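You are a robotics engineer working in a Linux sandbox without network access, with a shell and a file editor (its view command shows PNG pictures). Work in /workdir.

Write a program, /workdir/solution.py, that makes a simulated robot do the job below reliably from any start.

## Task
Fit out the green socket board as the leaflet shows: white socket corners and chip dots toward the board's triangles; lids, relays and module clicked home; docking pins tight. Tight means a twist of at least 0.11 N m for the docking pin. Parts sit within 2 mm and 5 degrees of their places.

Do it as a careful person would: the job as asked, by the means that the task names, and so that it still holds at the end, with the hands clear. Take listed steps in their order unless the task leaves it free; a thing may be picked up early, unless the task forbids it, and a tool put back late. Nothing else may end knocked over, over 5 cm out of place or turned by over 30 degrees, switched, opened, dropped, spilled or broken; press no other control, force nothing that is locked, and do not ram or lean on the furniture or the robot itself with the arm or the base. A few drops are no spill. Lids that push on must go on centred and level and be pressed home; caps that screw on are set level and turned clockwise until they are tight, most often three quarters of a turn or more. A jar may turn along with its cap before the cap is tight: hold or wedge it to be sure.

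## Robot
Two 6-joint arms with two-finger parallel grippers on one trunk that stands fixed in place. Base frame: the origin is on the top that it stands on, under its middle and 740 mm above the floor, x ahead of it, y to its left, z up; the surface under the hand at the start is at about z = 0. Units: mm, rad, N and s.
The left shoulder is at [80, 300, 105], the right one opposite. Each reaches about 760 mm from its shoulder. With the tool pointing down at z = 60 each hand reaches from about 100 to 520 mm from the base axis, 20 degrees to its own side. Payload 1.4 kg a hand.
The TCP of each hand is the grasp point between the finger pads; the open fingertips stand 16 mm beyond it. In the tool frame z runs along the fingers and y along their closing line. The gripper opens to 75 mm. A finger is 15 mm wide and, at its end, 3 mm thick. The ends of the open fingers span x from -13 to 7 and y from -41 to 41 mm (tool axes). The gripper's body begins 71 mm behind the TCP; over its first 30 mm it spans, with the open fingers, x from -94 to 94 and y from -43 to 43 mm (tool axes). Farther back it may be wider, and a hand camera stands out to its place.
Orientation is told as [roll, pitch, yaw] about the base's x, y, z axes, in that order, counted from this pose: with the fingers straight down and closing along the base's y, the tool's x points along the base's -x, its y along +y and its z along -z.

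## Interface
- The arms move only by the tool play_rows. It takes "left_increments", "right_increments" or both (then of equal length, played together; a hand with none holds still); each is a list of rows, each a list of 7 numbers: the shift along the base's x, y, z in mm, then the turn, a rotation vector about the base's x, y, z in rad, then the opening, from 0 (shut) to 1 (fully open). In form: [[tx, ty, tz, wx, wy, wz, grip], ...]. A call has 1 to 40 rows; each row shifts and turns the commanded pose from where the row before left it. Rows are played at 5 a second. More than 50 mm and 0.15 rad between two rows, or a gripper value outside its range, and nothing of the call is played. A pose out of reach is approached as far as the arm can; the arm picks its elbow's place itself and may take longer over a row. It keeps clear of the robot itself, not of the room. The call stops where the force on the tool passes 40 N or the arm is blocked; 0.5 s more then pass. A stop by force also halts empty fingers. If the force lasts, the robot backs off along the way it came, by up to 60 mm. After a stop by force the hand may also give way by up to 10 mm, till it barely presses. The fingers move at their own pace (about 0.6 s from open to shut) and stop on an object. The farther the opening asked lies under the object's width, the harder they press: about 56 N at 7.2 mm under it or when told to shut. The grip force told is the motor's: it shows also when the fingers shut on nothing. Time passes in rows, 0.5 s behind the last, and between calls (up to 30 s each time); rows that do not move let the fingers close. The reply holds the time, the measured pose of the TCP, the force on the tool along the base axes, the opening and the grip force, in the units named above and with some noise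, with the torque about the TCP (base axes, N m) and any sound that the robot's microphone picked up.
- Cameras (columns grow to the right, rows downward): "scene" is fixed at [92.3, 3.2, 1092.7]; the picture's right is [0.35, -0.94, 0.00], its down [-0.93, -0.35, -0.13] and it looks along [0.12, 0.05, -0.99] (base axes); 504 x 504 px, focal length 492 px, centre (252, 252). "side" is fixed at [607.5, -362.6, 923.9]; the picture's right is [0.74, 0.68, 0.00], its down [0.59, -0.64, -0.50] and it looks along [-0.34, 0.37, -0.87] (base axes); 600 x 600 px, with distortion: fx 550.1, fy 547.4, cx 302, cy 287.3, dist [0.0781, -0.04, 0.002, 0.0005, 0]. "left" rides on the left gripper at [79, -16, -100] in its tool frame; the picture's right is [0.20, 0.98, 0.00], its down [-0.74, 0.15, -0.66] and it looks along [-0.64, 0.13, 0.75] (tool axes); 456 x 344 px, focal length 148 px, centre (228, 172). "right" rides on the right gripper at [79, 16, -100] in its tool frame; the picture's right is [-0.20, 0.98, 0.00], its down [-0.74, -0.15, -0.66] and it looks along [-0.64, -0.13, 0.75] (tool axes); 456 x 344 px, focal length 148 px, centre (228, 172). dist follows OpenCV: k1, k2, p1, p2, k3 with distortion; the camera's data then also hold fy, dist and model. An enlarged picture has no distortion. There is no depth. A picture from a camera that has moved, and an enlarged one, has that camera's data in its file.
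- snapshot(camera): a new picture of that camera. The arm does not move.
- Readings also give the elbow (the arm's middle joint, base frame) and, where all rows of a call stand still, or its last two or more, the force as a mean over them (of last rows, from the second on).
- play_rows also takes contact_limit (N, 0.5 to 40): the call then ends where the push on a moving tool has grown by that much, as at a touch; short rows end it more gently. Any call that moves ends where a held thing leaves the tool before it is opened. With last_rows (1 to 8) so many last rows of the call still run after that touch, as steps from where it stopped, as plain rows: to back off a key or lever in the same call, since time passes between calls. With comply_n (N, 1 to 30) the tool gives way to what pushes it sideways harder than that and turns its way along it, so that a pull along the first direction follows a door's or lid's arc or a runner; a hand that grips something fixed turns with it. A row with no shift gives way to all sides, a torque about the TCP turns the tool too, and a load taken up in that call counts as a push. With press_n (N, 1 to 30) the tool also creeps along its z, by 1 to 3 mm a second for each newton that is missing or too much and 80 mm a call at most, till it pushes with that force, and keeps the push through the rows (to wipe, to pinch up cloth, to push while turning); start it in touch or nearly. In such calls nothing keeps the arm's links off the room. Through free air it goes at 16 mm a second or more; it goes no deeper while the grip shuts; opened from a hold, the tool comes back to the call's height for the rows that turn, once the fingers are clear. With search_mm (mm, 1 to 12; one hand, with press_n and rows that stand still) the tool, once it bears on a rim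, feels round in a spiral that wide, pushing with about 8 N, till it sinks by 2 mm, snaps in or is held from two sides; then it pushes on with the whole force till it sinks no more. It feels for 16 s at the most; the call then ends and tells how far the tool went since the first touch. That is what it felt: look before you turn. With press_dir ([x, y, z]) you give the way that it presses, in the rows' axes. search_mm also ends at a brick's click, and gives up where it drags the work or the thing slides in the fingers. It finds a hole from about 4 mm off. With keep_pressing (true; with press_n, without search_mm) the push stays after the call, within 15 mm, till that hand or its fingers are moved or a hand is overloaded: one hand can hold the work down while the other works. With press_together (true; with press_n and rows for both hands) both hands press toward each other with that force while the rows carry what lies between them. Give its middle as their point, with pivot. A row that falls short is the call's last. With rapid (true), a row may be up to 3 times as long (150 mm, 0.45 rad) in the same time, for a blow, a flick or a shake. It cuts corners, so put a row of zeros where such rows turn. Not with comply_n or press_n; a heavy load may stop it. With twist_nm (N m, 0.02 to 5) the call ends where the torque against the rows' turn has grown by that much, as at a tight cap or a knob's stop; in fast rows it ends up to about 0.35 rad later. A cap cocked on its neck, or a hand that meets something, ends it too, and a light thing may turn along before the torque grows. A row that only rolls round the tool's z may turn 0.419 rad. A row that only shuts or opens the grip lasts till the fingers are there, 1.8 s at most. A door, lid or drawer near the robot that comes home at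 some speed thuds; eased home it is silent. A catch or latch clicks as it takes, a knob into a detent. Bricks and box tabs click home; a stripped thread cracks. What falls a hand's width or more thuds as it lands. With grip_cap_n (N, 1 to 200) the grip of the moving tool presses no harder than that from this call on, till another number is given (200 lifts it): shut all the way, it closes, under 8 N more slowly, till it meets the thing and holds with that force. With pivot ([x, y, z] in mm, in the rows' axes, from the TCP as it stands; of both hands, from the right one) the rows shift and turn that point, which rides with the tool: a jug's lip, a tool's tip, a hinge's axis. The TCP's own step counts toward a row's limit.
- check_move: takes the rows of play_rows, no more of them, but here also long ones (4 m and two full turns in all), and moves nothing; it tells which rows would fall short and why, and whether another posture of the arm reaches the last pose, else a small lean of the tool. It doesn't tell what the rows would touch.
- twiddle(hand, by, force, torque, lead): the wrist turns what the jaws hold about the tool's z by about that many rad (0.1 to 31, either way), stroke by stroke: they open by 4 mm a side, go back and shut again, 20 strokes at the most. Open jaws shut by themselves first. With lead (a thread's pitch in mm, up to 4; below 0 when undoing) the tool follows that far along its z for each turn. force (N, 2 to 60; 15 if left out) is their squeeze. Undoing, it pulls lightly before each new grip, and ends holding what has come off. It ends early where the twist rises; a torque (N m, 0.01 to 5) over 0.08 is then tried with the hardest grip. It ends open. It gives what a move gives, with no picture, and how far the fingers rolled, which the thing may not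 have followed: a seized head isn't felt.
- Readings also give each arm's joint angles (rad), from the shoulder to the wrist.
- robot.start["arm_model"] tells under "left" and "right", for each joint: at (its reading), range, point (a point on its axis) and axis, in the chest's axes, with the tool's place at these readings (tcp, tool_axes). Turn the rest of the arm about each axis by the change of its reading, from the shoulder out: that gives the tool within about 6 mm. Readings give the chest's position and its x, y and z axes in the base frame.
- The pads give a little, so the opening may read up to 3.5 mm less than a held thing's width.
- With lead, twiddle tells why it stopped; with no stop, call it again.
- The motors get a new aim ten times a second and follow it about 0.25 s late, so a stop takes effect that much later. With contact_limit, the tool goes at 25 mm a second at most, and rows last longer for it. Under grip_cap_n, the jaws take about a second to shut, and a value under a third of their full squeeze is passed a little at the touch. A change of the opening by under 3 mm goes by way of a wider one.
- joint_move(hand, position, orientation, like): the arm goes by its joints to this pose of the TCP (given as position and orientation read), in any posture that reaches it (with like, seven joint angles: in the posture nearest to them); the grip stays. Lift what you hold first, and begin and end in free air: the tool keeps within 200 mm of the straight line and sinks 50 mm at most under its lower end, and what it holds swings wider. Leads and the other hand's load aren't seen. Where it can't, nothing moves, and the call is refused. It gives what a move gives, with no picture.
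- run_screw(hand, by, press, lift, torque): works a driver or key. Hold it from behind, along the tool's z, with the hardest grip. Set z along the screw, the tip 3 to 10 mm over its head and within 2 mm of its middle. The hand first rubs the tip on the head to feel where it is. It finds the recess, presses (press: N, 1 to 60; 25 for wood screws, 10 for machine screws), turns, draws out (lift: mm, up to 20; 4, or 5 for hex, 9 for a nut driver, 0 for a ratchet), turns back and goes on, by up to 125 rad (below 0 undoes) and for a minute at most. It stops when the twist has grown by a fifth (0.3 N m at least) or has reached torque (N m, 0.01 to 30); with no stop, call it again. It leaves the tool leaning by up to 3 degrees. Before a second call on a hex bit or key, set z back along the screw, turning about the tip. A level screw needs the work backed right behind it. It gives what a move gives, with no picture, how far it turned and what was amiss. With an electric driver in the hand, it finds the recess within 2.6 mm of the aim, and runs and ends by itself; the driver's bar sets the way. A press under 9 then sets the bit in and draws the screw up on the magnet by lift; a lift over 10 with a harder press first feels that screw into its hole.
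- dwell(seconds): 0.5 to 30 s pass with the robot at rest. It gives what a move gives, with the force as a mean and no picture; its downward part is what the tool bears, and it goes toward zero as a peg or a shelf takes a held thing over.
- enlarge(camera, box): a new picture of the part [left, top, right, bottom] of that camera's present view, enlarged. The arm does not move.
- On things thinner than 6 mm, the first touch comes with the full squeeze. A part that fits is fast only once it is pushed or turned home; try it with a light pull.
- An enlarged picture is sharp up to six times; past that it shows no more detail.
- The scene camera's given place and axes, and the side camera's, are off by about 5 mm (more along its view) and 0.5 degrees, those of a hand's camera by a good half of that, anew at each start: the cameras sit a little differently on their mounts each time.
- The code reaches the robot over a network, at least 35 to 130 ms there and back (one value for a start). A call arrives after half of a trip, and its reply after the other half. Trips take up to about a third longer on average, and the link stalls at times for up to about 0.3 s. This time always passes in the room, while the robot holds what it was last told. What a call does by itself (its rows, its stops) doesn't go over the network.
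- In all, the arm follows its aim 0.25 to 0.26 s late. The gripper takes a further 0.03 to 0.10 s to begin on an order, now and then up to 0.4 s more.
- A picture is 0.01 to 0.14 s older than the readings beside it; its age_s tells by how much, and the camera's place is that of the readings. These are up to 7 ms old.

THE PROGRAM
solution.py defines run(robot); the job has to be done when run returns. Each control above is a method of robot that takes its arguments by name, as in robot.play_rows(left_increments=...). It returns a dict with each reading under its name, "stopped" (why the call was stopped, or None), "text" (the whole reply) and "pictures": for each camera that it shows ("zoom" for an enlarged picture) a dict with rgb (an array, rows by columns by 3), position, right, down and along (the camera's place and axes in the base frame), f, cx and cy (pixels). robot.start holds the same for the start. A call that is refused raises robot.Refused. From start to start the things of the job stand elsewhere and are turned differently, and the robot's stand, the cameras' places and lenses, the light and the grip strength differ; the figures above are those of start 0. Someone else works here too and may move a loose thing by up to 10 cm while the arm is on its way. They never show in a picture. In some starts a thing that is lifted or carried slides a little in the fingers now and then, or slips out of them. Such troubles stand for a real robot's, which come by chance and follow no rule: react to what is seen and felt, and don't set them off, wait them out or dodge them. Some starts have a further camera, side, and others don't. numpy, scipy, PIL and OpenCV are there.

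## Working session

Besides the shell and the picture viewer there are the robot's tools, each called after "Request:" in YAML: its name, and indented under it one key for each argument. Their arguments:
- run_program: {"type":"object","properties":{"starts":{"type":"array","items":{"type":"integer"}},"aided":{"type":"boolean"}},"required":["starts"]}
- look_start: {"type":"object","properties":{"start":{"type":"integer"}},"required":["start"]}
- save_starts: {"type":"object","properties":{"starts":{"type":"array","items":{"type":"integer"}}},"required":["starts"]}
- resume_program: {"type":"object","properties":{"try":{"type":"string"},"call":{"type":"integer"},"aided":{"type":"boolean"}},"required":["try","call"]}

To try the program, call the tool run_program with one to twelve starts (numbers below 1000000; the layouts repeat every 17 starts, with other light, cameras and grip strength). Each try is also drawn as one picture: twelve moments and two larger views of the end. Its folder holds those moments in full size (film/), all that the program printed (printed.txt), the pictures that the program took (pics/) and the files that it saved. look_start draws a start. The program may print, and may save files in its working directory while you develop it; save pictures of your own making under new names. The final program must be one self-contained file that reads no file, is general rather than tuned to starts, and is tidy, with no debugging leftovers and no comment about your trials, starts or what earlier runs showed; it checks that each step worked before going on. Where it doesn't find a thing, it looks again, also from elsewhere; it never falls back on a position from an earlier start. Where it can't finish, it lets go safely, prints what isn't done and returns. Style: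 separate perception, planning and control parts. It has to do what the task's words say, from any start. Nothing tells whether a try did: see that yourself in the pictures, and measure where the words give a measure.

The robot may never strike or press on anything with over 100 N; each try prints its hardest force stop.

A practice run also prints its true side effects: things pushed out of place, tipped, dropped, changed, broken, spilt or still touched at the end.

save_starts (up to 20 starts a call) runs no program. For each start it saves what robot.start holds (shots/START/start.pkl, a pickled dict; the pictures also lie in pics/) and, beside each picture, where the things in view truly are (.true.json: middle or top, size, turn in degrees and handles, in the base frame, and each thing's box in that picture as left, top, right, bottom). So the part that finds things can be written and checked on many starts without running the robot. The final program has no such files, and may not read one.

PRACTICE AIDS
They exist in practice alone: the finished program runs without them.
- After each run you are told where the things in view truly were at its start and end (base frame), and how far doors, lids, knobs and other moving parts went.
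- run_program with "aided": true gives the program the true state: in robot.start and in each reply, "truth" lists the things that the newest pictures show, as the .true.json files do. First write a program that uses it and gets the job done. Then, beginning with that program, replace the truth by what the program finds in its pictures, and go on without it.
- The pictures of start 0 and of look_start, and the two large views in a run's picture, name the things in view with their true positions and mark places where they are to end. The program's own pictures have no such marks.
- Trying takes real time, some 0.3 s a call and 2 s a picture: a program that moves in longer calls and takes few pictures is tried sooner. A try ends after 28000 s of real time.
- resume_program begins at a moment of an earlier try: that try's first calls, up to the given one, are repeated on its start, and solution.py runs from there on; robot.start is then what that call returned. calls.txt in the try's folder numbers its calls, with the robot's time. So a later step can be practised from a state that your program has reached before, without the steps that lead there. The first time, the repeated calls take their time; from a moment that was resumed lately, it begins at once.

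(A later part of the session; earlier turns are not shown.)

```bash
cd /workdir && ls && wc -l src/*.py && cat src/00_head.py src/10_geometry.py src/20_camera.py src/25_shapes.py
```

```text
build.py
exp
lib.py
pics
py
runs
shots
solution.py
src
start0
tools.py
   10 src/00_head.py
  146 src/10_geometry.py
   69 src/20_camera.py
  149 src/25_shapes.py
  132 src/30_fit.py
  192 src/35_models.py
   82 src/38_bench.py
   51 src/40_arm_model.py
   35 src/45_table.py
   75 src/60_clearance.py
   96 src/62_routes.py
  123 src/64_grasps.py
  210 src/66_planner.py
  116 src/70_arm.py
 1486 total
import itertools
import math
from dataclasses import dataclass, field, replace
from functools import cached_property, lru_cache

import cv2
import numpy as np
from scipy import ndimage
from scipy.optimize import least_squares
from scipy.spatial.transform import Rotation


# ======================================================================
# Geometry: poses are 4 x 4 matrices, lengths are mm, angles are rad
# ======================================================================

EX, EY, EZ = np.eye(3)
DEG = math.pi / 180
TOOL_DOWN = np.diag([-1.0, 1.0, -1.0])


def rotation(vector):
    return cv2.Rodrigues(np.asarray(vector, float))[0]


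def rotation_vector(matrix):
    return Rotation.from_matrix(matrix[:3, :3]).as_rotvec()


def pose(position=(0, 0, 0), axes=None):
    result = np.eye(4)
    result[:3, 3] = position
    if axes is not None:
        result[:3, :3] = axes
    return result


def turn(axis, angle):
    return pose(axes=rotation(np.asarray(axis, float) * angle))


def flat_pose(x, y, z, yaw):
    return pose((x, y, z), rotation(EZ * yaw))


def inverse(frame):
    return pose(-frame[:3, :3].T @ frame[:3, 3], frame[:3, :3].T)


def transform(frame, points):
    return np.asarray(points, float) @ frame[:3, :3].T + frame[:3, 3]


def shifted(frame, offset):
    return pose(frame[:3, 3] + offset, frame[:3, :3])


def yaw_of(frame):
    return math.atan2(frame[1, 0] - frame[0, 1], frame[0, 0] + frame[1, 1])


def unit(vector):
    vector = np.asarray(vector, float)
    return vector / np.maximum(np.linalg.norm(vector, axis=-1, keepdims=True), 1e-12)


def wrap(angle, period=2 * math.pi):
    return (angle + period / 2) % period - period / 2


def difference(start, goal):
    """The shift and the rotation vector, in the common frame, from one pose to another."""
    return goal[:3, 3] - start[:3, 3], rotation_vector(goal[:3, :3] @ start[:3, :3].T)


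def gap(start, goal):
    shift, spin = difference(start, goal)
    return np.linalg.norm(shift), np.linalg.norm(spin)


def between(start, goal, share):
    shift, spin = difference(start, goal)
    return pose(start[:3, 3] + share * shift, rotation(share * spin) @ start[:3, :3])


def twist_pose(twist):
    return pose(twist[:3], rotation(twist[3:]))


def pose_twist(frame):
    return np.concatenate([frame[:3, 3], rotation_vector(frame)])


class Kinematics:
    """One arm: a turning base, three parallel joints, a sideways joint and a roll."""

    MOVING = [0, 1, 3, 4, 5, 6]

    def __init__(self, model, chest):
        self.at = np.array(model["at"])[self.MOVING]
        self.limits = np.array(model["range"])[self.MOVING]
        self.points = transform(chest, np.array(model["point"])[self.MOVING])
        self.axes = unit(np.array(model["axis"])[self.MOVING] @ chest[:3, :3].T)
        self.tool = chest @ pose(model["tcp"], Rotation.from_matrix(np.array(model["tool_axes"]).T).as_matrix())
        self.stand = np.eye(4)
        base, shoulder, elbow, wrist, _, roll = self.points
        self.base = base[:2]
        self.forward = unit(np.cross(self.axes[1], EZ))
        self.centre = roll + self.axes[5] * ((self.points[4] - roll) @ self.axes[5])
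        self.centre_in_tool = transform(inverse(self.tool), self.centre)
        self.shoulder, self.upper, self.fore, self.hand = (
            complex(v @ self.forward, v[2]) for v in
            (shoulder - np.append(self.base, 0), elbow - shoulder, wrist - elbow, self.centre - wrist))

    def chain(self, joints):
        """The tool's pose, and a point on each joint's axis with that axis, at these joint angles."""
        frame, points, axes = self.stand, [], []
        for point, axis, angle in zip(self.points, self.axes, joints - self.at):
            points.append(transform(frame, point))
            axes.append(frame[:3, :3] @ axis)
            spin = rotation(axis * angle)
            frame = frame @ pose(point - spin @ point, spin)
        return frame @ self.tool, np.array(points), np.array(axes)

    def solve(self, tool):
        """The joint angles for a tool pose, with the elbow up; None where the arm is too short."""
        tool = inverse(self.stand) @ tool
        centre = transform(tool, self.centre_in_tool)
        offset = centre[:2] - self.base
        heading = wrap(math.atan2(offset[1], offset[0]) - math.atan2(self.forward[1], self.forward[0]))
        change = rotation(-EZ * heading) @ tool[:3, :3] @ self.tool[:3, :3].T
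        frame = np.column_stack([self.forward, self.axes[1], EZ])
        roll_axis = frame.T @ change @ self.axes[5]
        rest = frame.T @ self.axes[5]
        sign = math.copysign(1, rest[2])
        pitch = math.atan2(sign * roll_axis[0], sign * roll_axis[2]) - math.atan2(sign * rest[0], sign * rest[2])
        side = (math.asin(rest[1]) - math.asin(np.clip(roll_axis[1], -1, 1))) * sign * (self.axes[4] @ self.forward)
        left = rotation(-self.axes[4] * side) @ rotation(-self.axes[1] * pitch) @ change
        across = unit(np.cross(self.axes[5], self.forward))
        roll = math.atan2(np.cross(across, left @ across) @ self.axes[5], across @ left @ across)
        wrist = complex(np.hypot(*offset), centre[2]) - self.hand * np.exp(-1j * pitch) - self.shoulder
        cosine = (abs(wrist) ** 2 + abs(self.upper) ** 2 - abs(self.fore) ** 2) / (2 * abs(wrist) * abs(self.upper))
        if abs(cosine) >= 1:
            return None
        upper = wrist / abs(wrist) * abs(self.upper) * np.exp(1j * math.acos(cosine))
        lift, bend = -np.angle(upper / self.upper), -np.angle((wrist - upper) / self.fore)
        return self.at + np.array([heading * self.axes[0][2], lift, bend - lift, pitch - bend, side, roll])

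    def margin(self, tool):
        """How far (rad) the joint nearest to its end stays from it; below zero out of reach."""
        joints = self.solve(tool)
        if joints is None:
            return -1.0
        room = np.minimum(joints - self.limits[:, 0], self.limits[:, 1] - joints)
        room[2] = min(room[2], (joints[2] - 0.45) / 2)
        return room.min()


# ======================================================================
# Perception: pictures
# ======================================================================

class View:
    """A picture with the camera's model. `frame` is the camera's pose as the robot reads it."""

    def __init__(self, picture):
        self.rgb = np.ascontiguousarray(picture["rgb"], np.uint8)
        self.height, self.width = self.rgb.shape[:2]
        axes = np.column_stack([picture["right"], picture["down"], picture["along"]])
        self.frame = pose(picture["position"], Rotation.from_matrix(axes).as_matrix())
        self.focal = np.array([picture["f"], picture.get("fy", picture["f"])], float)
        self.centre = np.array([picture["cx"], picture["cy"]], float) - 0.5
        self.distortion = np.array(picture["dist"], float) if picture.get("dist") is not None else None

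    def project(self, points):
        """Pixels of points that are given in the camera's frame."""
        points = np.asarray(points, float)
        flat = points[..., :2] / np.maximum(points[..., 2:], 1e-3)
        if self.distortion is not None:
            k1, k2, p1, p2, k3 = self.distortion
            x, y = flat[..., 0], flat[..., 1]
            r2 = np.minimum(x * x + y * y, 1.5)
            gain = 1 + r2 * (k1 + r2 * (k2 + r2 * k3))
            flat = np.stack([x * gain + 2 * p1 * x * y + p2 * (r2 + 2 * x * x),
                             y * gain + 2 * p2 * x * y + p1 * (r2 + 2 * y * y)], -1)
        return flat * self.focal + self.centre

    def rays(self, pixels):
        """Directions, in the camera's frame, of the pixels of an undistorted picture."""
        flat = (np.asarray(pixels, float) - self.centre) / self.focal
        return np.concatenate([flat, np.ones_like(flat[..., :1])], -1)

    def contains(self, pixels, border=0):
        return ((pixels[..., 0] >= border) & (pixels[..., 0] <= self.width - 1 - border)
                & (pixels[..., 1] >= border) & (pixels[..., 1] <= self.height - 1 - border))

    @cached_property
    def smooth(self):
        """The colours, lightly blurred, on a scale that gives dark things more contrast."""
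        return cv2.GaussianBlur(np.sqrt(self.rgb.astype(np.float32) + 12) * 20, (0, 0), 0.6)

    @cached_property
    def faint(self):
        """The slope at which an edge starts to stand out of the picture's grain."""
        slope = np.linalg.norm(self.smooth[:, 2:] - self.smooth[:, :-2], axis=2) / 2
        return 1.5 + 1.5 * float(np.percentile(slope, 35))

    @cached_property
    def _fields(self):
        small = cv2.resize(self.smooth, None, fx=0.5, fy=0.5, interpolation=cv2.INTER_AREA)
        across, down = (cv2.Sobel(small, cv2.CV_32F, *order) / 8 for order in ((1, 0), (0, 1)))
        whole = (across * across + down * down).sum(2)
        signed, either = [None] * 16, []
        for sector in range(8):
            slope = across * math.cos(sector * math.pi / 8) + down * math.sin(sector * math.pi / 8)
            power = (slope * slope).sum(2)
            strength = (power / (whole + 1e-3)) ** 4 * power / (power + 4 * self.faint ** 2)
            rising = slope.sum(2) > 0
            signed[sector], signed[sector + 8] = strength * rising, strength * ~rising
            either.append(strength)
        return np.array([cv2.GaussianBlur(layer, (0, 0), 0.8) for layer in signed + either])

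    def edge_fields(self, border):
        """Half-size maps of edge strength by direction: 16 that rise in brightness, then 8 of either sign."""
        return np.pad(self._fields, ((0, 0), (border, border + 1), (border, border + 1)), constant_values=0.05)


# ======================================================================
# Perception: shapes made of convex solids, and the edges that they show
# ======================================================================

def rectangle(width, depth, x=0.0, y=0.0, radius=0.0):
    """Corners of a rectangle, anticlockwise; `radius` rounds them."""
    angles = np.linspace(0, math.pi / 2, 5) if radius else [0]
    return np.array([(x + sx * (width / 2 - radius) + radius * math.cos(a + k * math.pi / 2),
                      y + sy * (depth / 2 - radius) + radius * math.sin(a + k * math.pi / 2))
                     for k, (sx, sy) in enumerate([(1, 1), (-1, 1), (-1, -1), (1, -1)]) for a in angles])


def circle(diameter, x=0.0, y=0.0, count=24):
    angles = np.arange(count) * 2 * math.pi / count
    radius = diameter / (1 + math.cos(math.pi / count))
    return np.column_stack([x + radius * np.cos(angles), y + radius * np.sin(angles)])


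def at_height(outline, z):
    return np.column_stack([outline, np.full(len(outline), float(z))])


class Solid:
    """A convex body, skinned over rings of equally many corners."""

    def __init__(self, paint, *rings):
        self.paint = paint
        rings = np.array(rings, float)
        levels, count = rings.shape[:2]
        self.corners = rings.reshape(-1, 3)
        index = np.arange(levels * count).reshape(levels, count)
        self.faces = [list(index[0]), list(index[-1])] + [
            [index[a, k], index[a, (k + 1) % count], index[a + 1, (k + 1) % count], index[a + 1, k]]
            for a in range(levels - 1) for k in range(count)]
        middle, planes, sides = self.corners.mean(0), [], {}
        for number, face in enumerate(self.faces):
            points = self.corners[face]
            normal = unit(np.cross(points, np.roll(points, -1, 0)).sum(0))
            normal *= np.sign(normal @ (points.mean(0) - middle))
            planes.append(np.append(normal, -(self.corners @ normal).max()))
            for pair in zip(face, face[1:] + face[:1]):
                sides.setdefault(tuple(sorted(pair)), []).append(number)
        self.planes = np.array(planes)
        self.sides = np.array([[*pair, *faces] for pair, faces in sides.items()])

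    def depth(self, points):
        """How far the points lie inside; below zero outside."""
        return -(points @ self.planes[:, :3].T + self.planes[:, 3]).max(-1)

    def blocks(self, eye, points, grow):
        """Which points the solid, grown by `grow`, hides from the eye."""
        start = self.planes[:, :3] @ eye + self.planes[:, 3] - grow
        slope = (points - eye) @ self.planes[:, :3].T
        with np.errstate(divide="ignore", invalid="ignore"):
            crossing = -start / slope
        enter = np.where(slope < 0, crossing, 0).max(1)
        leave = np.where(slope > 0, crossing, 1).min(1)
        return enter < np.minimum(leave, 1)


def prism(paint, outline, bottom, top):
    return Solid(paint, at_height(outline, bottom), at_height(outline, top))


def block(paint, width, depth, bottom, top, x=0.0, y=0.0, radius=0.0, bevel=0.0):
    outline = rectangle(width, depth, x, y, radius)
    if not bevel:
        return prism(paint, outline, bottom, top)
    inner = rectangle(width - 2 * bevel, depth - 2 * bevel, x, y, radius and max(radius - bevel, 0.1))
    return Solid(paint, at_height(inner, bottom), at_height(outline, bottom + bevel),
                 at_height(outline, top - bevel), at_height(inner, top))


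def lathe(paint, profile, x=0.0, y=0.0):
    return Solid(paint, *[at_height(circle(diameter, x, y), z) for diameter, z in profile])


@dataclass
class Mark:
    """An outline printed on or cut into a face; `tone` is 1 where it is lighter inside, -1 where darker."""
    corners: np.ndarray
    tone: int
    normal: tuple = (0, 0, 1)


def mark(outline, z, tone):
    return Mark(at_height(outline, z), tone)


class Shape:
    """Solids and marks, with sample points along all edges that can show in a picture."""

    def __init__(self, solids, marks=(), spacing=1.0):
        self.solids = list(solids)
        self.corners = np.concatenate([solid.corners for solid in self.solids])
        lines = [(solid.corners[i], solid.corners[j], solid.planes[a, :3], solid.planes[b, :3], np.zeros(3), number,
                  a < 2 or solid.planes[a, :3] @ solid.planes[b, :3] < math.cos(50 * DEG))
                 for number, solid in enumerate(self.solids) for i, j, a, b in solid.sides]
        for item in marks:
            normal, middle = np.array(item.normal, float), item.corners.mean(0)
            for start, end in zip(item.corners, np.roll(item.corners, -1, 0)):
                inward = unit(np.cross(normal, end - start))
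                light = inward * np.sign(inward @ (middle - start)) * item.tone
                lines.append((start, end, normal, normal, light, -1, True))
        self.lines = [np.array(column) for column in zip(*lines)]
        start, end, first, second, light, owner, sharp = self.lines
        length = np.linalg.norm(end - start, axis=1)
        count = np.maximum(1, np.round(length / spacing)).astype(int)
        line = np.repeat(np.arange(len(count)), count)
        share = np.concatenate([(np.arange(n) + 0.5) / n for n in count])
        points = start[line] + share[:, None] * (end - start)[line]
        keep = self._exposed(points, first[line], second[line], owner[line]) & (length[line] > 1e-6)
        self.line, self.share, self.points = line[keep], share[keep], points[keep]
        self.first, self.second, self.light, self.owner, self.sharp = (
            column[self.line] for column in (first, second, light, owner, sharp))
        self.tangents = unit(end - start)[self.line]
        self.lengths = (length / count)[self.line]

    def _exposed(self, points, first, second, owner):
        """Leave out edges that are buried, or where two solids of one paint join flush."""
        paints = np.array([solid.paint for solid in self.solids])
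        beyond = [points + 0.05 * unit(first - second * (first * second).sum(1, keepdims=True)) - 0.02 * second,
                  points + 0.05 * unit(second - first * (first * second).sum(1, keepdims=True)) - 0.02 * first]
        outside = points + 0.04 * unit(first + second)
        buried, flush = np.zeros(len(points), bool), np.zeros(len(points), bool)
        covered = np.zeros((2, len(points)), bool)
        for number, solid in enumerate(self.solids):
            near = np.flatnonzero((solid.depth(points) > -0.1) & (owner != number) & (owner >= 0))
            inside = np.array([solid.depth(p[near]) > 0 for p in beyond])
            covered[:, near] |= inside
            buried[near] |= solid.depth(outside[near]) > 0
            flush[near] |= inside.any(0) & (paints[owner[near]] == solid.paint)
        return ~(covered.all(0) | (flush & ~buried))

    def hides(self, eye, points, grow=-0.03):
        hidden = np.zeros(len(points), bool)
        for solid in self.solids:
            hidden |= solid.blocks(eye, points, grow)
        return hidden

    def visible(self, eye):
        """Indices of the edge samples that show from an eye, given in the shape's frame."""
        sight = unit(eye - self.points)
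        first, second = (sight * self.first).sum(1), (sight * self.second).sum(1)
        outline = first * second < 0
        index = np.flatnonzero(outline | (self.sharp & (first > 0.05) & (second > 0.05)))
        return index[~self.hides(eye, self.points[index])]
```

```bash
cd /workdir && cat src/30_fit.py src/35_models.py
```

```text
# ======================================================================
# Perception: fitting a shape's edges to pictures
# ======================================================================

def spread(shift, spin, axes=np.eye(3)):
    """Covariance of a small motion, from its deviations along and about the given axes."""
    result = np.zeros((6, 6))
    result[:3, :3] = axes @ np.diag(np.broadcast_to(shift, 3) ** 2.0) @ axes.T
    result[3:, 3:] = axes @ np.diag(np.broadcast_to(spin, 3) ** 2.0) @ axes.T
    return result


def nudged(frame, twist):
    """The pose shifted, and turned about its own origin, along the axes that it is given in."""
    return pose(frame[:3, 3] + twist[:3], rotation(twist[3:]) @ frame[:3, :3])


@dataclass
class Fit:
    pose: np.ndarray
    covariance: np.ndarray
    support: float      # share of the expected edge length that the pictures confirm
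    length: float       # expected edge length, in pixels


class Outline:
    """The edges that a shape at some pose should show in one view."""

    def __init__(self, view, camera, shape, place, screens):
        self.view, self.camera = view, camera
        index = shape.visible(transform(inverse(place), camera[:3, 3]))
        points = transform(place, shape.points[index])
        local = transform(inverse(camera), points)
        keep = view.contains(view.project(local), 3) & (local[:, 2] > 10)
        for other, frame, grow in screens:
            back = inverse(frame)
            keep[keep] = ~other.hides(transform(back, camera[:3, 3]), transform(back, points[keep]), grow)
        self.index = index = index[keep]
        self.points, self.tangents, self.light = shape.points[index], shape.tangents[index], shape.light[index]
        self.lengths = shape.lengths[index]
        self.update(place)

    def update(self, place):
        local = inverse(self.camera) @ place
        points = transform(local, self.points)
        self.pixels = self.view.project(points)
        along = (self.view.project(points + 0.1 * self.tangents @ local[:3, :3].T) - self.pixels) * 10
        self.weights = np.minimum(np.linalg.norm(along, axis=1) * self.lengths, 8.0)
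        self.normals = unit(along)[:, ::-1] * [1, -1]
        light = self.view.project(points + 0.1 * self.light @ local[:3, :3].T) - self.pixels
        self.tone = np.sign((light * self.normals).sum(1)) * self.light.any(1)
        scaled = self.normals * self.view.focal / points[:, 2:]
        push = np.column_stack([scaled, -(scaled * points[:, :2]).sum(1) / points[:, 2]]) @ self.camera[:3, :3].T
        self.jacobian = np.column_stack([push, np.cross(self.points @ place[:3, :3].T, push)])

    def profiles(self, reach):
        """Edge strength, from 0 to 1, at whole pixels across each sample; it counts at its peaks alone."""
        steps = np.arange(-reach - 2, reach + 3)
        line = self.pixels[:, None] + steps[None, :, None] * self.normals[:, None]
        along = self.normals[:, None, ::-1] * [1, -1]
        colour = sum(cv2.remap(self.view.smooth, (line + k * along).astype(np.float32), None, cv2.INTER_LINEAR,
                               borderMode=cv2.BORDER_REPLICATE) for k in (-1.2, 0, 1.2)) / 3
        slope = (colour[:, 2:] - colour[:, :-2]) / 2
        size = np.sqrt((slope * slope).sum(2))
        size = np.where(slope.sum(2) * self.tone[:, None] < 0, 0, size)
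        before, here, after = size[:, :-2], size[:, 1:-1], size[:, 2:]
        peak = (here > before) & (here >= after)
        where = steps[2:-2] + np.where(peak, 0.5 * (before - after) / np.minimum(before - 2 * here + after, -1e-6), 0)
        strength = here * here / (here * here + self.view.faint ** 2)
        return np.where(peak, strength * (0.6 + 0.4 * here / (here + 4 * self.view.faint)), 0), where


def fit_shape(shape, guess, covariance, sights, screens=(), start=None, widths=(4, 2.5, 1.5, 1.0)):
    """Refine a pose from edges. `sights` pairs views with their cameras' poses; `screens` may hide edges."""
    place = guess if start is None else start
    prior = np.linalg.inv(covariance)
    information, support, length = prior, 0.0, 0.0
    for width in widths:
        outlines = [Outline(view, camera, shape, place, screens) for view, camera in sights]
        outlines = [outline for outline in outlines if len(outline.index) > 8]
        if not outlines:
            return Fit(guess, covariance, 0.0, 0.0)
        strength, where = (np.concatenate(a) for a in zip(*[o.profiles(int(3 * width)) for o in outlines]))
        jacobian = np.concatenate([outline.jacobian for outline in outlines])
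        weights = np.concatenate([outline.weights for outline in outlines])
        length = weights.sum()
        trust = weights / (0.3 * width * width * max(15.0, math.sqrt(length)))
        offset, step = np.concatenate(difference(guess, place)), np.zeros(6)
        for _ in range(6):
            miss = where - (jacobian @ step)[:, None]
            match = strength * np.exp(-0.5 * (miss / width) ** 2)
            best = match.argmax(1)[:, None]
            match, miss = (np.take_along_axis(a, best, 1)[:, 0] for a in (match, miss))
            weighted = jacobian * (trust * match)[:, None]
            information = prior + weighted.T @ jacobian
            step += np.linalg.solve(information, weighted.T @ miss - prior @ (offset + step))
        place, support = nudged(place, step), (match @ weights) / length
    return Fit(place, np.linalg.inv(information), support, length)


def slide_shape(shape, place, view, camera, reach, screens=(), count=1):
    """Poses, best first, to which the shape can be slid across the picture by up to `reach` mm to meet edges."""
    outline = Outline(view, camera, shape, place, screens)
    if len(outline.index) < 9:
        return []
    middle = transform(inverse(camera), transform(place, outline.points.mean(0)))
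    pixel = middle[2] / view.focal[0]
    radius = int(min(reach / pixel, 160) / 2) + 1
    fields = view.edge_fields(radius)
    angle = np.arctan2(outline.normals[:, 1], outline.normals[:, 0]) + (outline.tone < 0) * math.pi
    sector = np.round(angle / (math.pi / 8)).astype(int)
    layer = np.where(outline.tone == 0, 16 + sector % 8, sector % 16)
    column, row = np.round((outline.pixels - 0.5) / 2).astype(int).T
    total = np.zeros((2 * radius + 1,) * 2, np.float32)
    stride = max(1, len(layer) // 500)
    for k, v, u, weight in zip(layer[::stride], row[::stride], column[::stride], outline.weights[::stride]):
        total += weight * fields[k, v:v + 2 * radius + 1, u:u + 2 * radius + 1]
    total /= outline.weights[::stride].sum()
    peaks = np.argwhere(total == ndimage.maximum_filter(total, 5))
    peaks = peaks[np.argsort(-total[tuple(peaks.T)])[:count]]
    return [(float(total[v, u]), shifted(place, camera[:3, :2] @ [u - radius, v - radius] * 2 * pixel)) for v, u in peaks]


def search_shape(shape, guess, covariance, view, camera, reach, screens=(), yaws=(0,), tries=2):
    """The best fit within `reach` mm of a guess, tried at these turns about the vertical."""
    starts = [found for yaw in yaws for found in
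              slide_shape(shape, nudged(guess, np.array([0, 0, 0, 0, 0, yaw])), view, camera, reach, screens, tries)]
    starts.sort(key=lambda found: -found[0])
    fits = [fit_shape(shape, guess, covariance, [(view, camera)], screens, place, (6, 4, 2.5, 1.5, 1.0)) for _, place in starts[:tries]]
    return max(fits, key=lambda fit: fit.support, default=Fit(guess, covariance, 0.0, 0.0))


# ======================================================================
# The things of the job. A part's frame lies under its middle, with z up as it is mounted.
# The board's frame lies on the table under its middle, with y toward the row of relays.
# ======================================================================

CORNERS = [(1, 1), (-1, 1), (-1, -1), (1, -1)]
SIDES = [(1, 0), (0, 1), (-1, 0), (0, -1)]
PCB_TOP, BUSH_TOP, BASE_TOP, SLOT_TOP, TRAY_TOP, PEDESTAL_TOP = 17.2, 23.8, 26.1, 27.0, 10.8, 21.0
SITES = [(-42, -22), (42, -22)]
BUSHES = [(-103, -22), (103, -22)]
RELAY_BASES = [(-68, 48), (-35, 48), (35, 48), (68, 48)]
MODULE_SLOT = (0, 48)
PEDESTALS = [(-36, -60), (36, -60)]


def board_shape():
    solids = [block("steel", 231.2, 150.2, 0, 14, radius=8.3), block("green", 180, 150, 14, PCB_TOP),
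              block("black", 27.7, 11.6, PCB_TOP, SLOT_TOP, *MODULE_SLOT)]
    marks = [mark(rectangle(18.8, 2.1, *MODULE_SLOT), SLOT_TOP, -1)]
    for x, y in SITES:
        triangle = np.array([(-37.3, -26.9), (-26.9, -37.3), (-26.9, -26.9)]) + (x, y)
        marks += [mark(rectangle(50.8, 50.8, x, y), PCB_TOP, 1), mark(rectangle(49.1, 49.1, x, y), PCB_TOP, -1),
                  mark(triangle, PCB_TOP, 1)]
        marks += [mark(circle(1.8, x + 3.6 * k, -65.1 - 1.25 * (-1) ** (k + 9), 8), PCB_TOP, 1) for k in range(-9, 10)]
        solids += [lathe("steel", [(3.8, PCB_TOP), (3.8, 23.1), (2.3, 24.1)], x + k, y - k) for k in (-18.5, 18.5)]
    for x, y in RELAY_BASES:
        solids.append(block("white", 24, 20, PCB_TOP, BASE_TOP, x, y))
        marks += [mark(rectangle(3.85, 1.85, x + 5.5 * a, y + 4 * b), BASE_TOP, -1) for a, b in CORNERS]
    for x, y in BUSHES:
        solids.append(lathe("brass", [(20, 14), (20, BUSH_TOP)], x, y))
        marks.append(mark(circle(8, x, y), BUSH_TOP, 0))
    solids += [lathe("steel", [(5.2, PCB_TOP), (5.2, 18.8)], x, y) for x in (-85, 85) for y in (-69, 0, 69)]
    return Shape(solids, marks, 1.5)


def tray_shape():
    marks = [mark(rectangle(16.2, 11.4, x, 68), TRAY_TOP, -1) for x in (-57, -19, 19, 57)]
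    marks += [mark(rectangle(19.2, 2.4, 0, 4), TRAY_TOP, -1)] + [mark(circle(5.2, x, 4), TRAY_TOP, -1) for x in (-50, 50)]
    return Shape([block("cream", 152, 190, 0, TRAY_TOP, radius=6.5, bevel=0.5)], marks, 2.0)


def socket_posts(bevel):
    return [block("white" if (a, b) == (-1, -1) else "brown", *size, 11, 16.5, a * x, b * y, bevel=bevel)
            for a, b in CORNERS for size, x, y in (((12.7, 7.75), 17.55, 20.025), ((7.75, 12.7), 20.025, 17.55))]


def socket_shape():
    return Shape([block("brown", 48, 48, 0, 12, radius=2, bevel=0.4), *socket_posts(0.4)], [mark(rectangle(31, 31), 12, -1)])


def chip_shape():
    return Shape([block("green", 30.1, 30.1, 0, 1.2), block("black", 29.8, 29.8, 0.2, 4, bevel=0.4)],
                 [mark(circle(6.85, -10, -10), 4, 1)])


def lid_legs():
    return [block("black", 2.2 if a else 17.8, 2.2 if b else 17.8, 0, 10, 26.1 * a, 26.1 * b) for a, b in SIDES]


def lid_shape():
    screws = [mark(circle(4.4, 21.15 * a, 21.15 * b, 12), 18.3, 0) for a, b in CORNERS]
    return Shape([block("blue", 54.8, 54.8, 10, 18, radius=4.7, bevel=0.5), *lid_legs()],
                 [mark(rectangle(27, 27), 18, 0), *screws])


def sink_shape():
    row = np.linspace(-14.385, 14.385, 6)
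    return Shape([block("steel", 25.7, 25.7, 0, 9.3), block("steel", 32, 32, 9.3, 12.8),
                  *[block("steel", 3.23, 3.23, 12.8, 26.6, x, y) for x in row for y in row]])


def pin_shape():
    return Shape([lathe("steel", [(5, 0), (5, 8.4)]), lathe("steel", [(19.9, 8.4), (19.9, 24.2)]),
                  lathe("steel", [(10, 24.2), (10, 43), (8.85, 47), (3.05, 52)])])


def relay_shape(paint):
    blades = [block("steel", 2.9, 1, 0, 7.3, 5.5 * a, 4 * b) for a, b in CORNERS]
    return Shape([block(paint, 21.4, 15.5, 7.3, 31, radius=1.2, bevel=0.4), *blades])


def module_shape():
    return Shape([block("red", 25.2, 11.5, 8.3, 30, radius=2, bevel=0.4), block("brass", 18, 1.2, 0, 8.3)])


def octagon(diameter, bottom, top, x=0.0, y=0.0):
    return prism("", circle(diameter * 1.04, x, y, 8), bottom, top)


def box(width, depth, bottom, top, x=0.0, y=0.0):
    return block("", width, depth, bottom, top, x, y)


@dataclass(frozen=True)
class Faces:
    """Two opposite faces that the fingers can hold: the axis across them, their distance and their extent."""
    axis: int
    width: float
    length: float
    bottom: float
    top: float


@dataclass(eq=False)
class Kind:
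    name: str
    shape: Shape            # what it looks like
    hull: list              # what it takes up
    faces: list             # where it can be held
    turns: int              # in how many turns about its z it is the same
    floor: float            # how low the fingers may reach on it when it is mounted
    plug: float             # how deep it sinks into its seat
    sides: list = field(default_factory=list)   # axes that can point up when it lies over

    @cached_property
    def points(self):
        return np.concatenate([surface_points(solid, 8) for solid in self.hull])

    @cached_property
    def screen(self):
        return Shape(self.hull, spacing=20)

    @cached_property
    def middle(self):
        return np.array([0, 0, self.points[:, 2].max() / 2])

    @cached_property
    def radius(self):
        return np.linalg.norm(self.shape.corners - self.middle, axis=1).max()

    def resting(self, up):
        """The part's pose with this axis of its own up, over a frame on the table under its middle."""
        tip = np.eye(3) if up[2] > 0.5 else rotation(EX * math.pi if up[2] < -0.5 else np.cross(up, EZ) * math.pi / 2)
        return pose(-tip @ self.middle - EZ * ((self.shape.corners - self.middle) @ tip[2]).min(), tip)


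def surface_points(solid, spacing):
    """Points on a solid's corners and along its edges."""
    points = [solid.corners]
    for start, end in solid.corners[solid.sides[:, :2]]:
        points.append(np.linspace(start, end, int(np.linalg.norm(end - start) / spacing) + 2)[1:-1])
    return np.concatenate(points)


def square_faces(width, bottom, top, length=None):
    return [Faces(axis, width, length or width, bottom, top) for axis in (0, 1)]


def relay_kind(paint):
    return Kind(f"{paint} relay", relay_shape(paint), [box(22, 16, 7.3, 31), box(14, 9, 0, 7.3)],
                [Faces(1, 16, 22, 7.3, 31), Faces(0, 22, 16, 7.3, 31)], 2, 11.0, 7.3, [EX, EY, -EZ])


PIN = Kind("docking pin", pin_shape(), [octagon(5, 0, 8.4), octagon(20, 8.4, 24.2), octagon(10, 24.2, 52)],
           [Faces(1, 20, 6, 8.4, 24.2), Faces(1, 10, 4, 30, 44)], 24, 11.0, 8.4, [EX])
SOCKET = Kind("socket", socket_shape(),
              [box(48, 48, 0, 9)] + [box(12.8, 12.8, 9, 16.5, 17.6 * a, 17.6 * b) for a, b in CORNERS],
              square_faces(48, 0, 12), 1, 2.5, 7.0)
CHIP = Kind("chip", chip_shape(), [box(31, 31, 0, 4)], square_faces(31, 0, 4), 1, -0.7, 4.5)
LID = Kind("lid", lid_shape(), [box(55, 55, 10, 18), box(54.4, 18, 0, 10), box(18, 54.4, 0, 10)],
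           square_faces(55, 10, 18, 44), 4, 6.0, 10.0)
SINK = Kind("heat sink", sink_shape(), [box(26, 26, 0, 9.3), box(32, 32, 9.3, 27)],
            square_faces(32, 9.3, 27), 4, 11.0, 8.5)
ORANGE_RELAY, BLACK_RELAY = relay_kind("orange"), relay_kind("black")
MODULE = Kind("module", module_shape(), [box(26, 12, 8.3, 30), box(18, 2, 0, 8.3)],
              [Faces(1, 12, 26, 8.3, 30), Faces(0, 26, 12, 8.3, 30)], 2, 12.0, 8.3, [EY, EX, -EZ])
KINDS = [PIN, SOCKET, CHIP, LID, SINK, ORANGE_RELAY, BLACK_RELAY, MODULE]

BOARD_SHAPE, TRAY_SHAPE = board_shape(), tray_shape()
BOARD_HULL = [box(232, 152, 0, PCB_TOP), box(28, 12, PCB_TOP, SLOT_TOP, *MODULE_SLOT),
              *[box(24, 20, PCB_TOP, BASE_TOP, x, y) for x, y in RELAY_BASES],
              *[octagon(20, 14, BUSH_TOP, x, y) for x, y in BUSHES]]
TRAY_HULL = [box(152, 190, 0, TRAY_TOP), *[box(22, 22, TRAY_TOP, PEDESTAL_TOP - 3, x, y) for x, y in PEDESTALS]]


@lru_cache(maxsize=None)
def finger_shape(opening):
    """The fingers as the hand's camera sees them, in the tool's frame."""
    levels = [(13.7, -3.3, 5.35, 0, 3.0), (-3.4, -20, 5.7, 0.05, 5.6), (-19.6, -34.2, 6.4, 1.1, 9.1), (-41.6, -58.6, 5.1, 3.4, 20.1)]
    return Shape(finger_solids(opening, levels), spacing=1.5)


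def finger_solids(opening, levels):
    """Both fingers, from levels of z, back x, front x, and the inner and outer face's distance from the pad."""
    solids = []
    for sign in (-1, 1):
        rings = [[(x, sign * (opening / 2 + y), z) for x, y in ((back, inner), (front, inner), (front, outer), (back, outer))]
                 for z, back, front, inner, outer in levels]
        solids += [Solid("black", lower, upper) for lower, upper in zip(rings, rings[1:])]
    return solids
```

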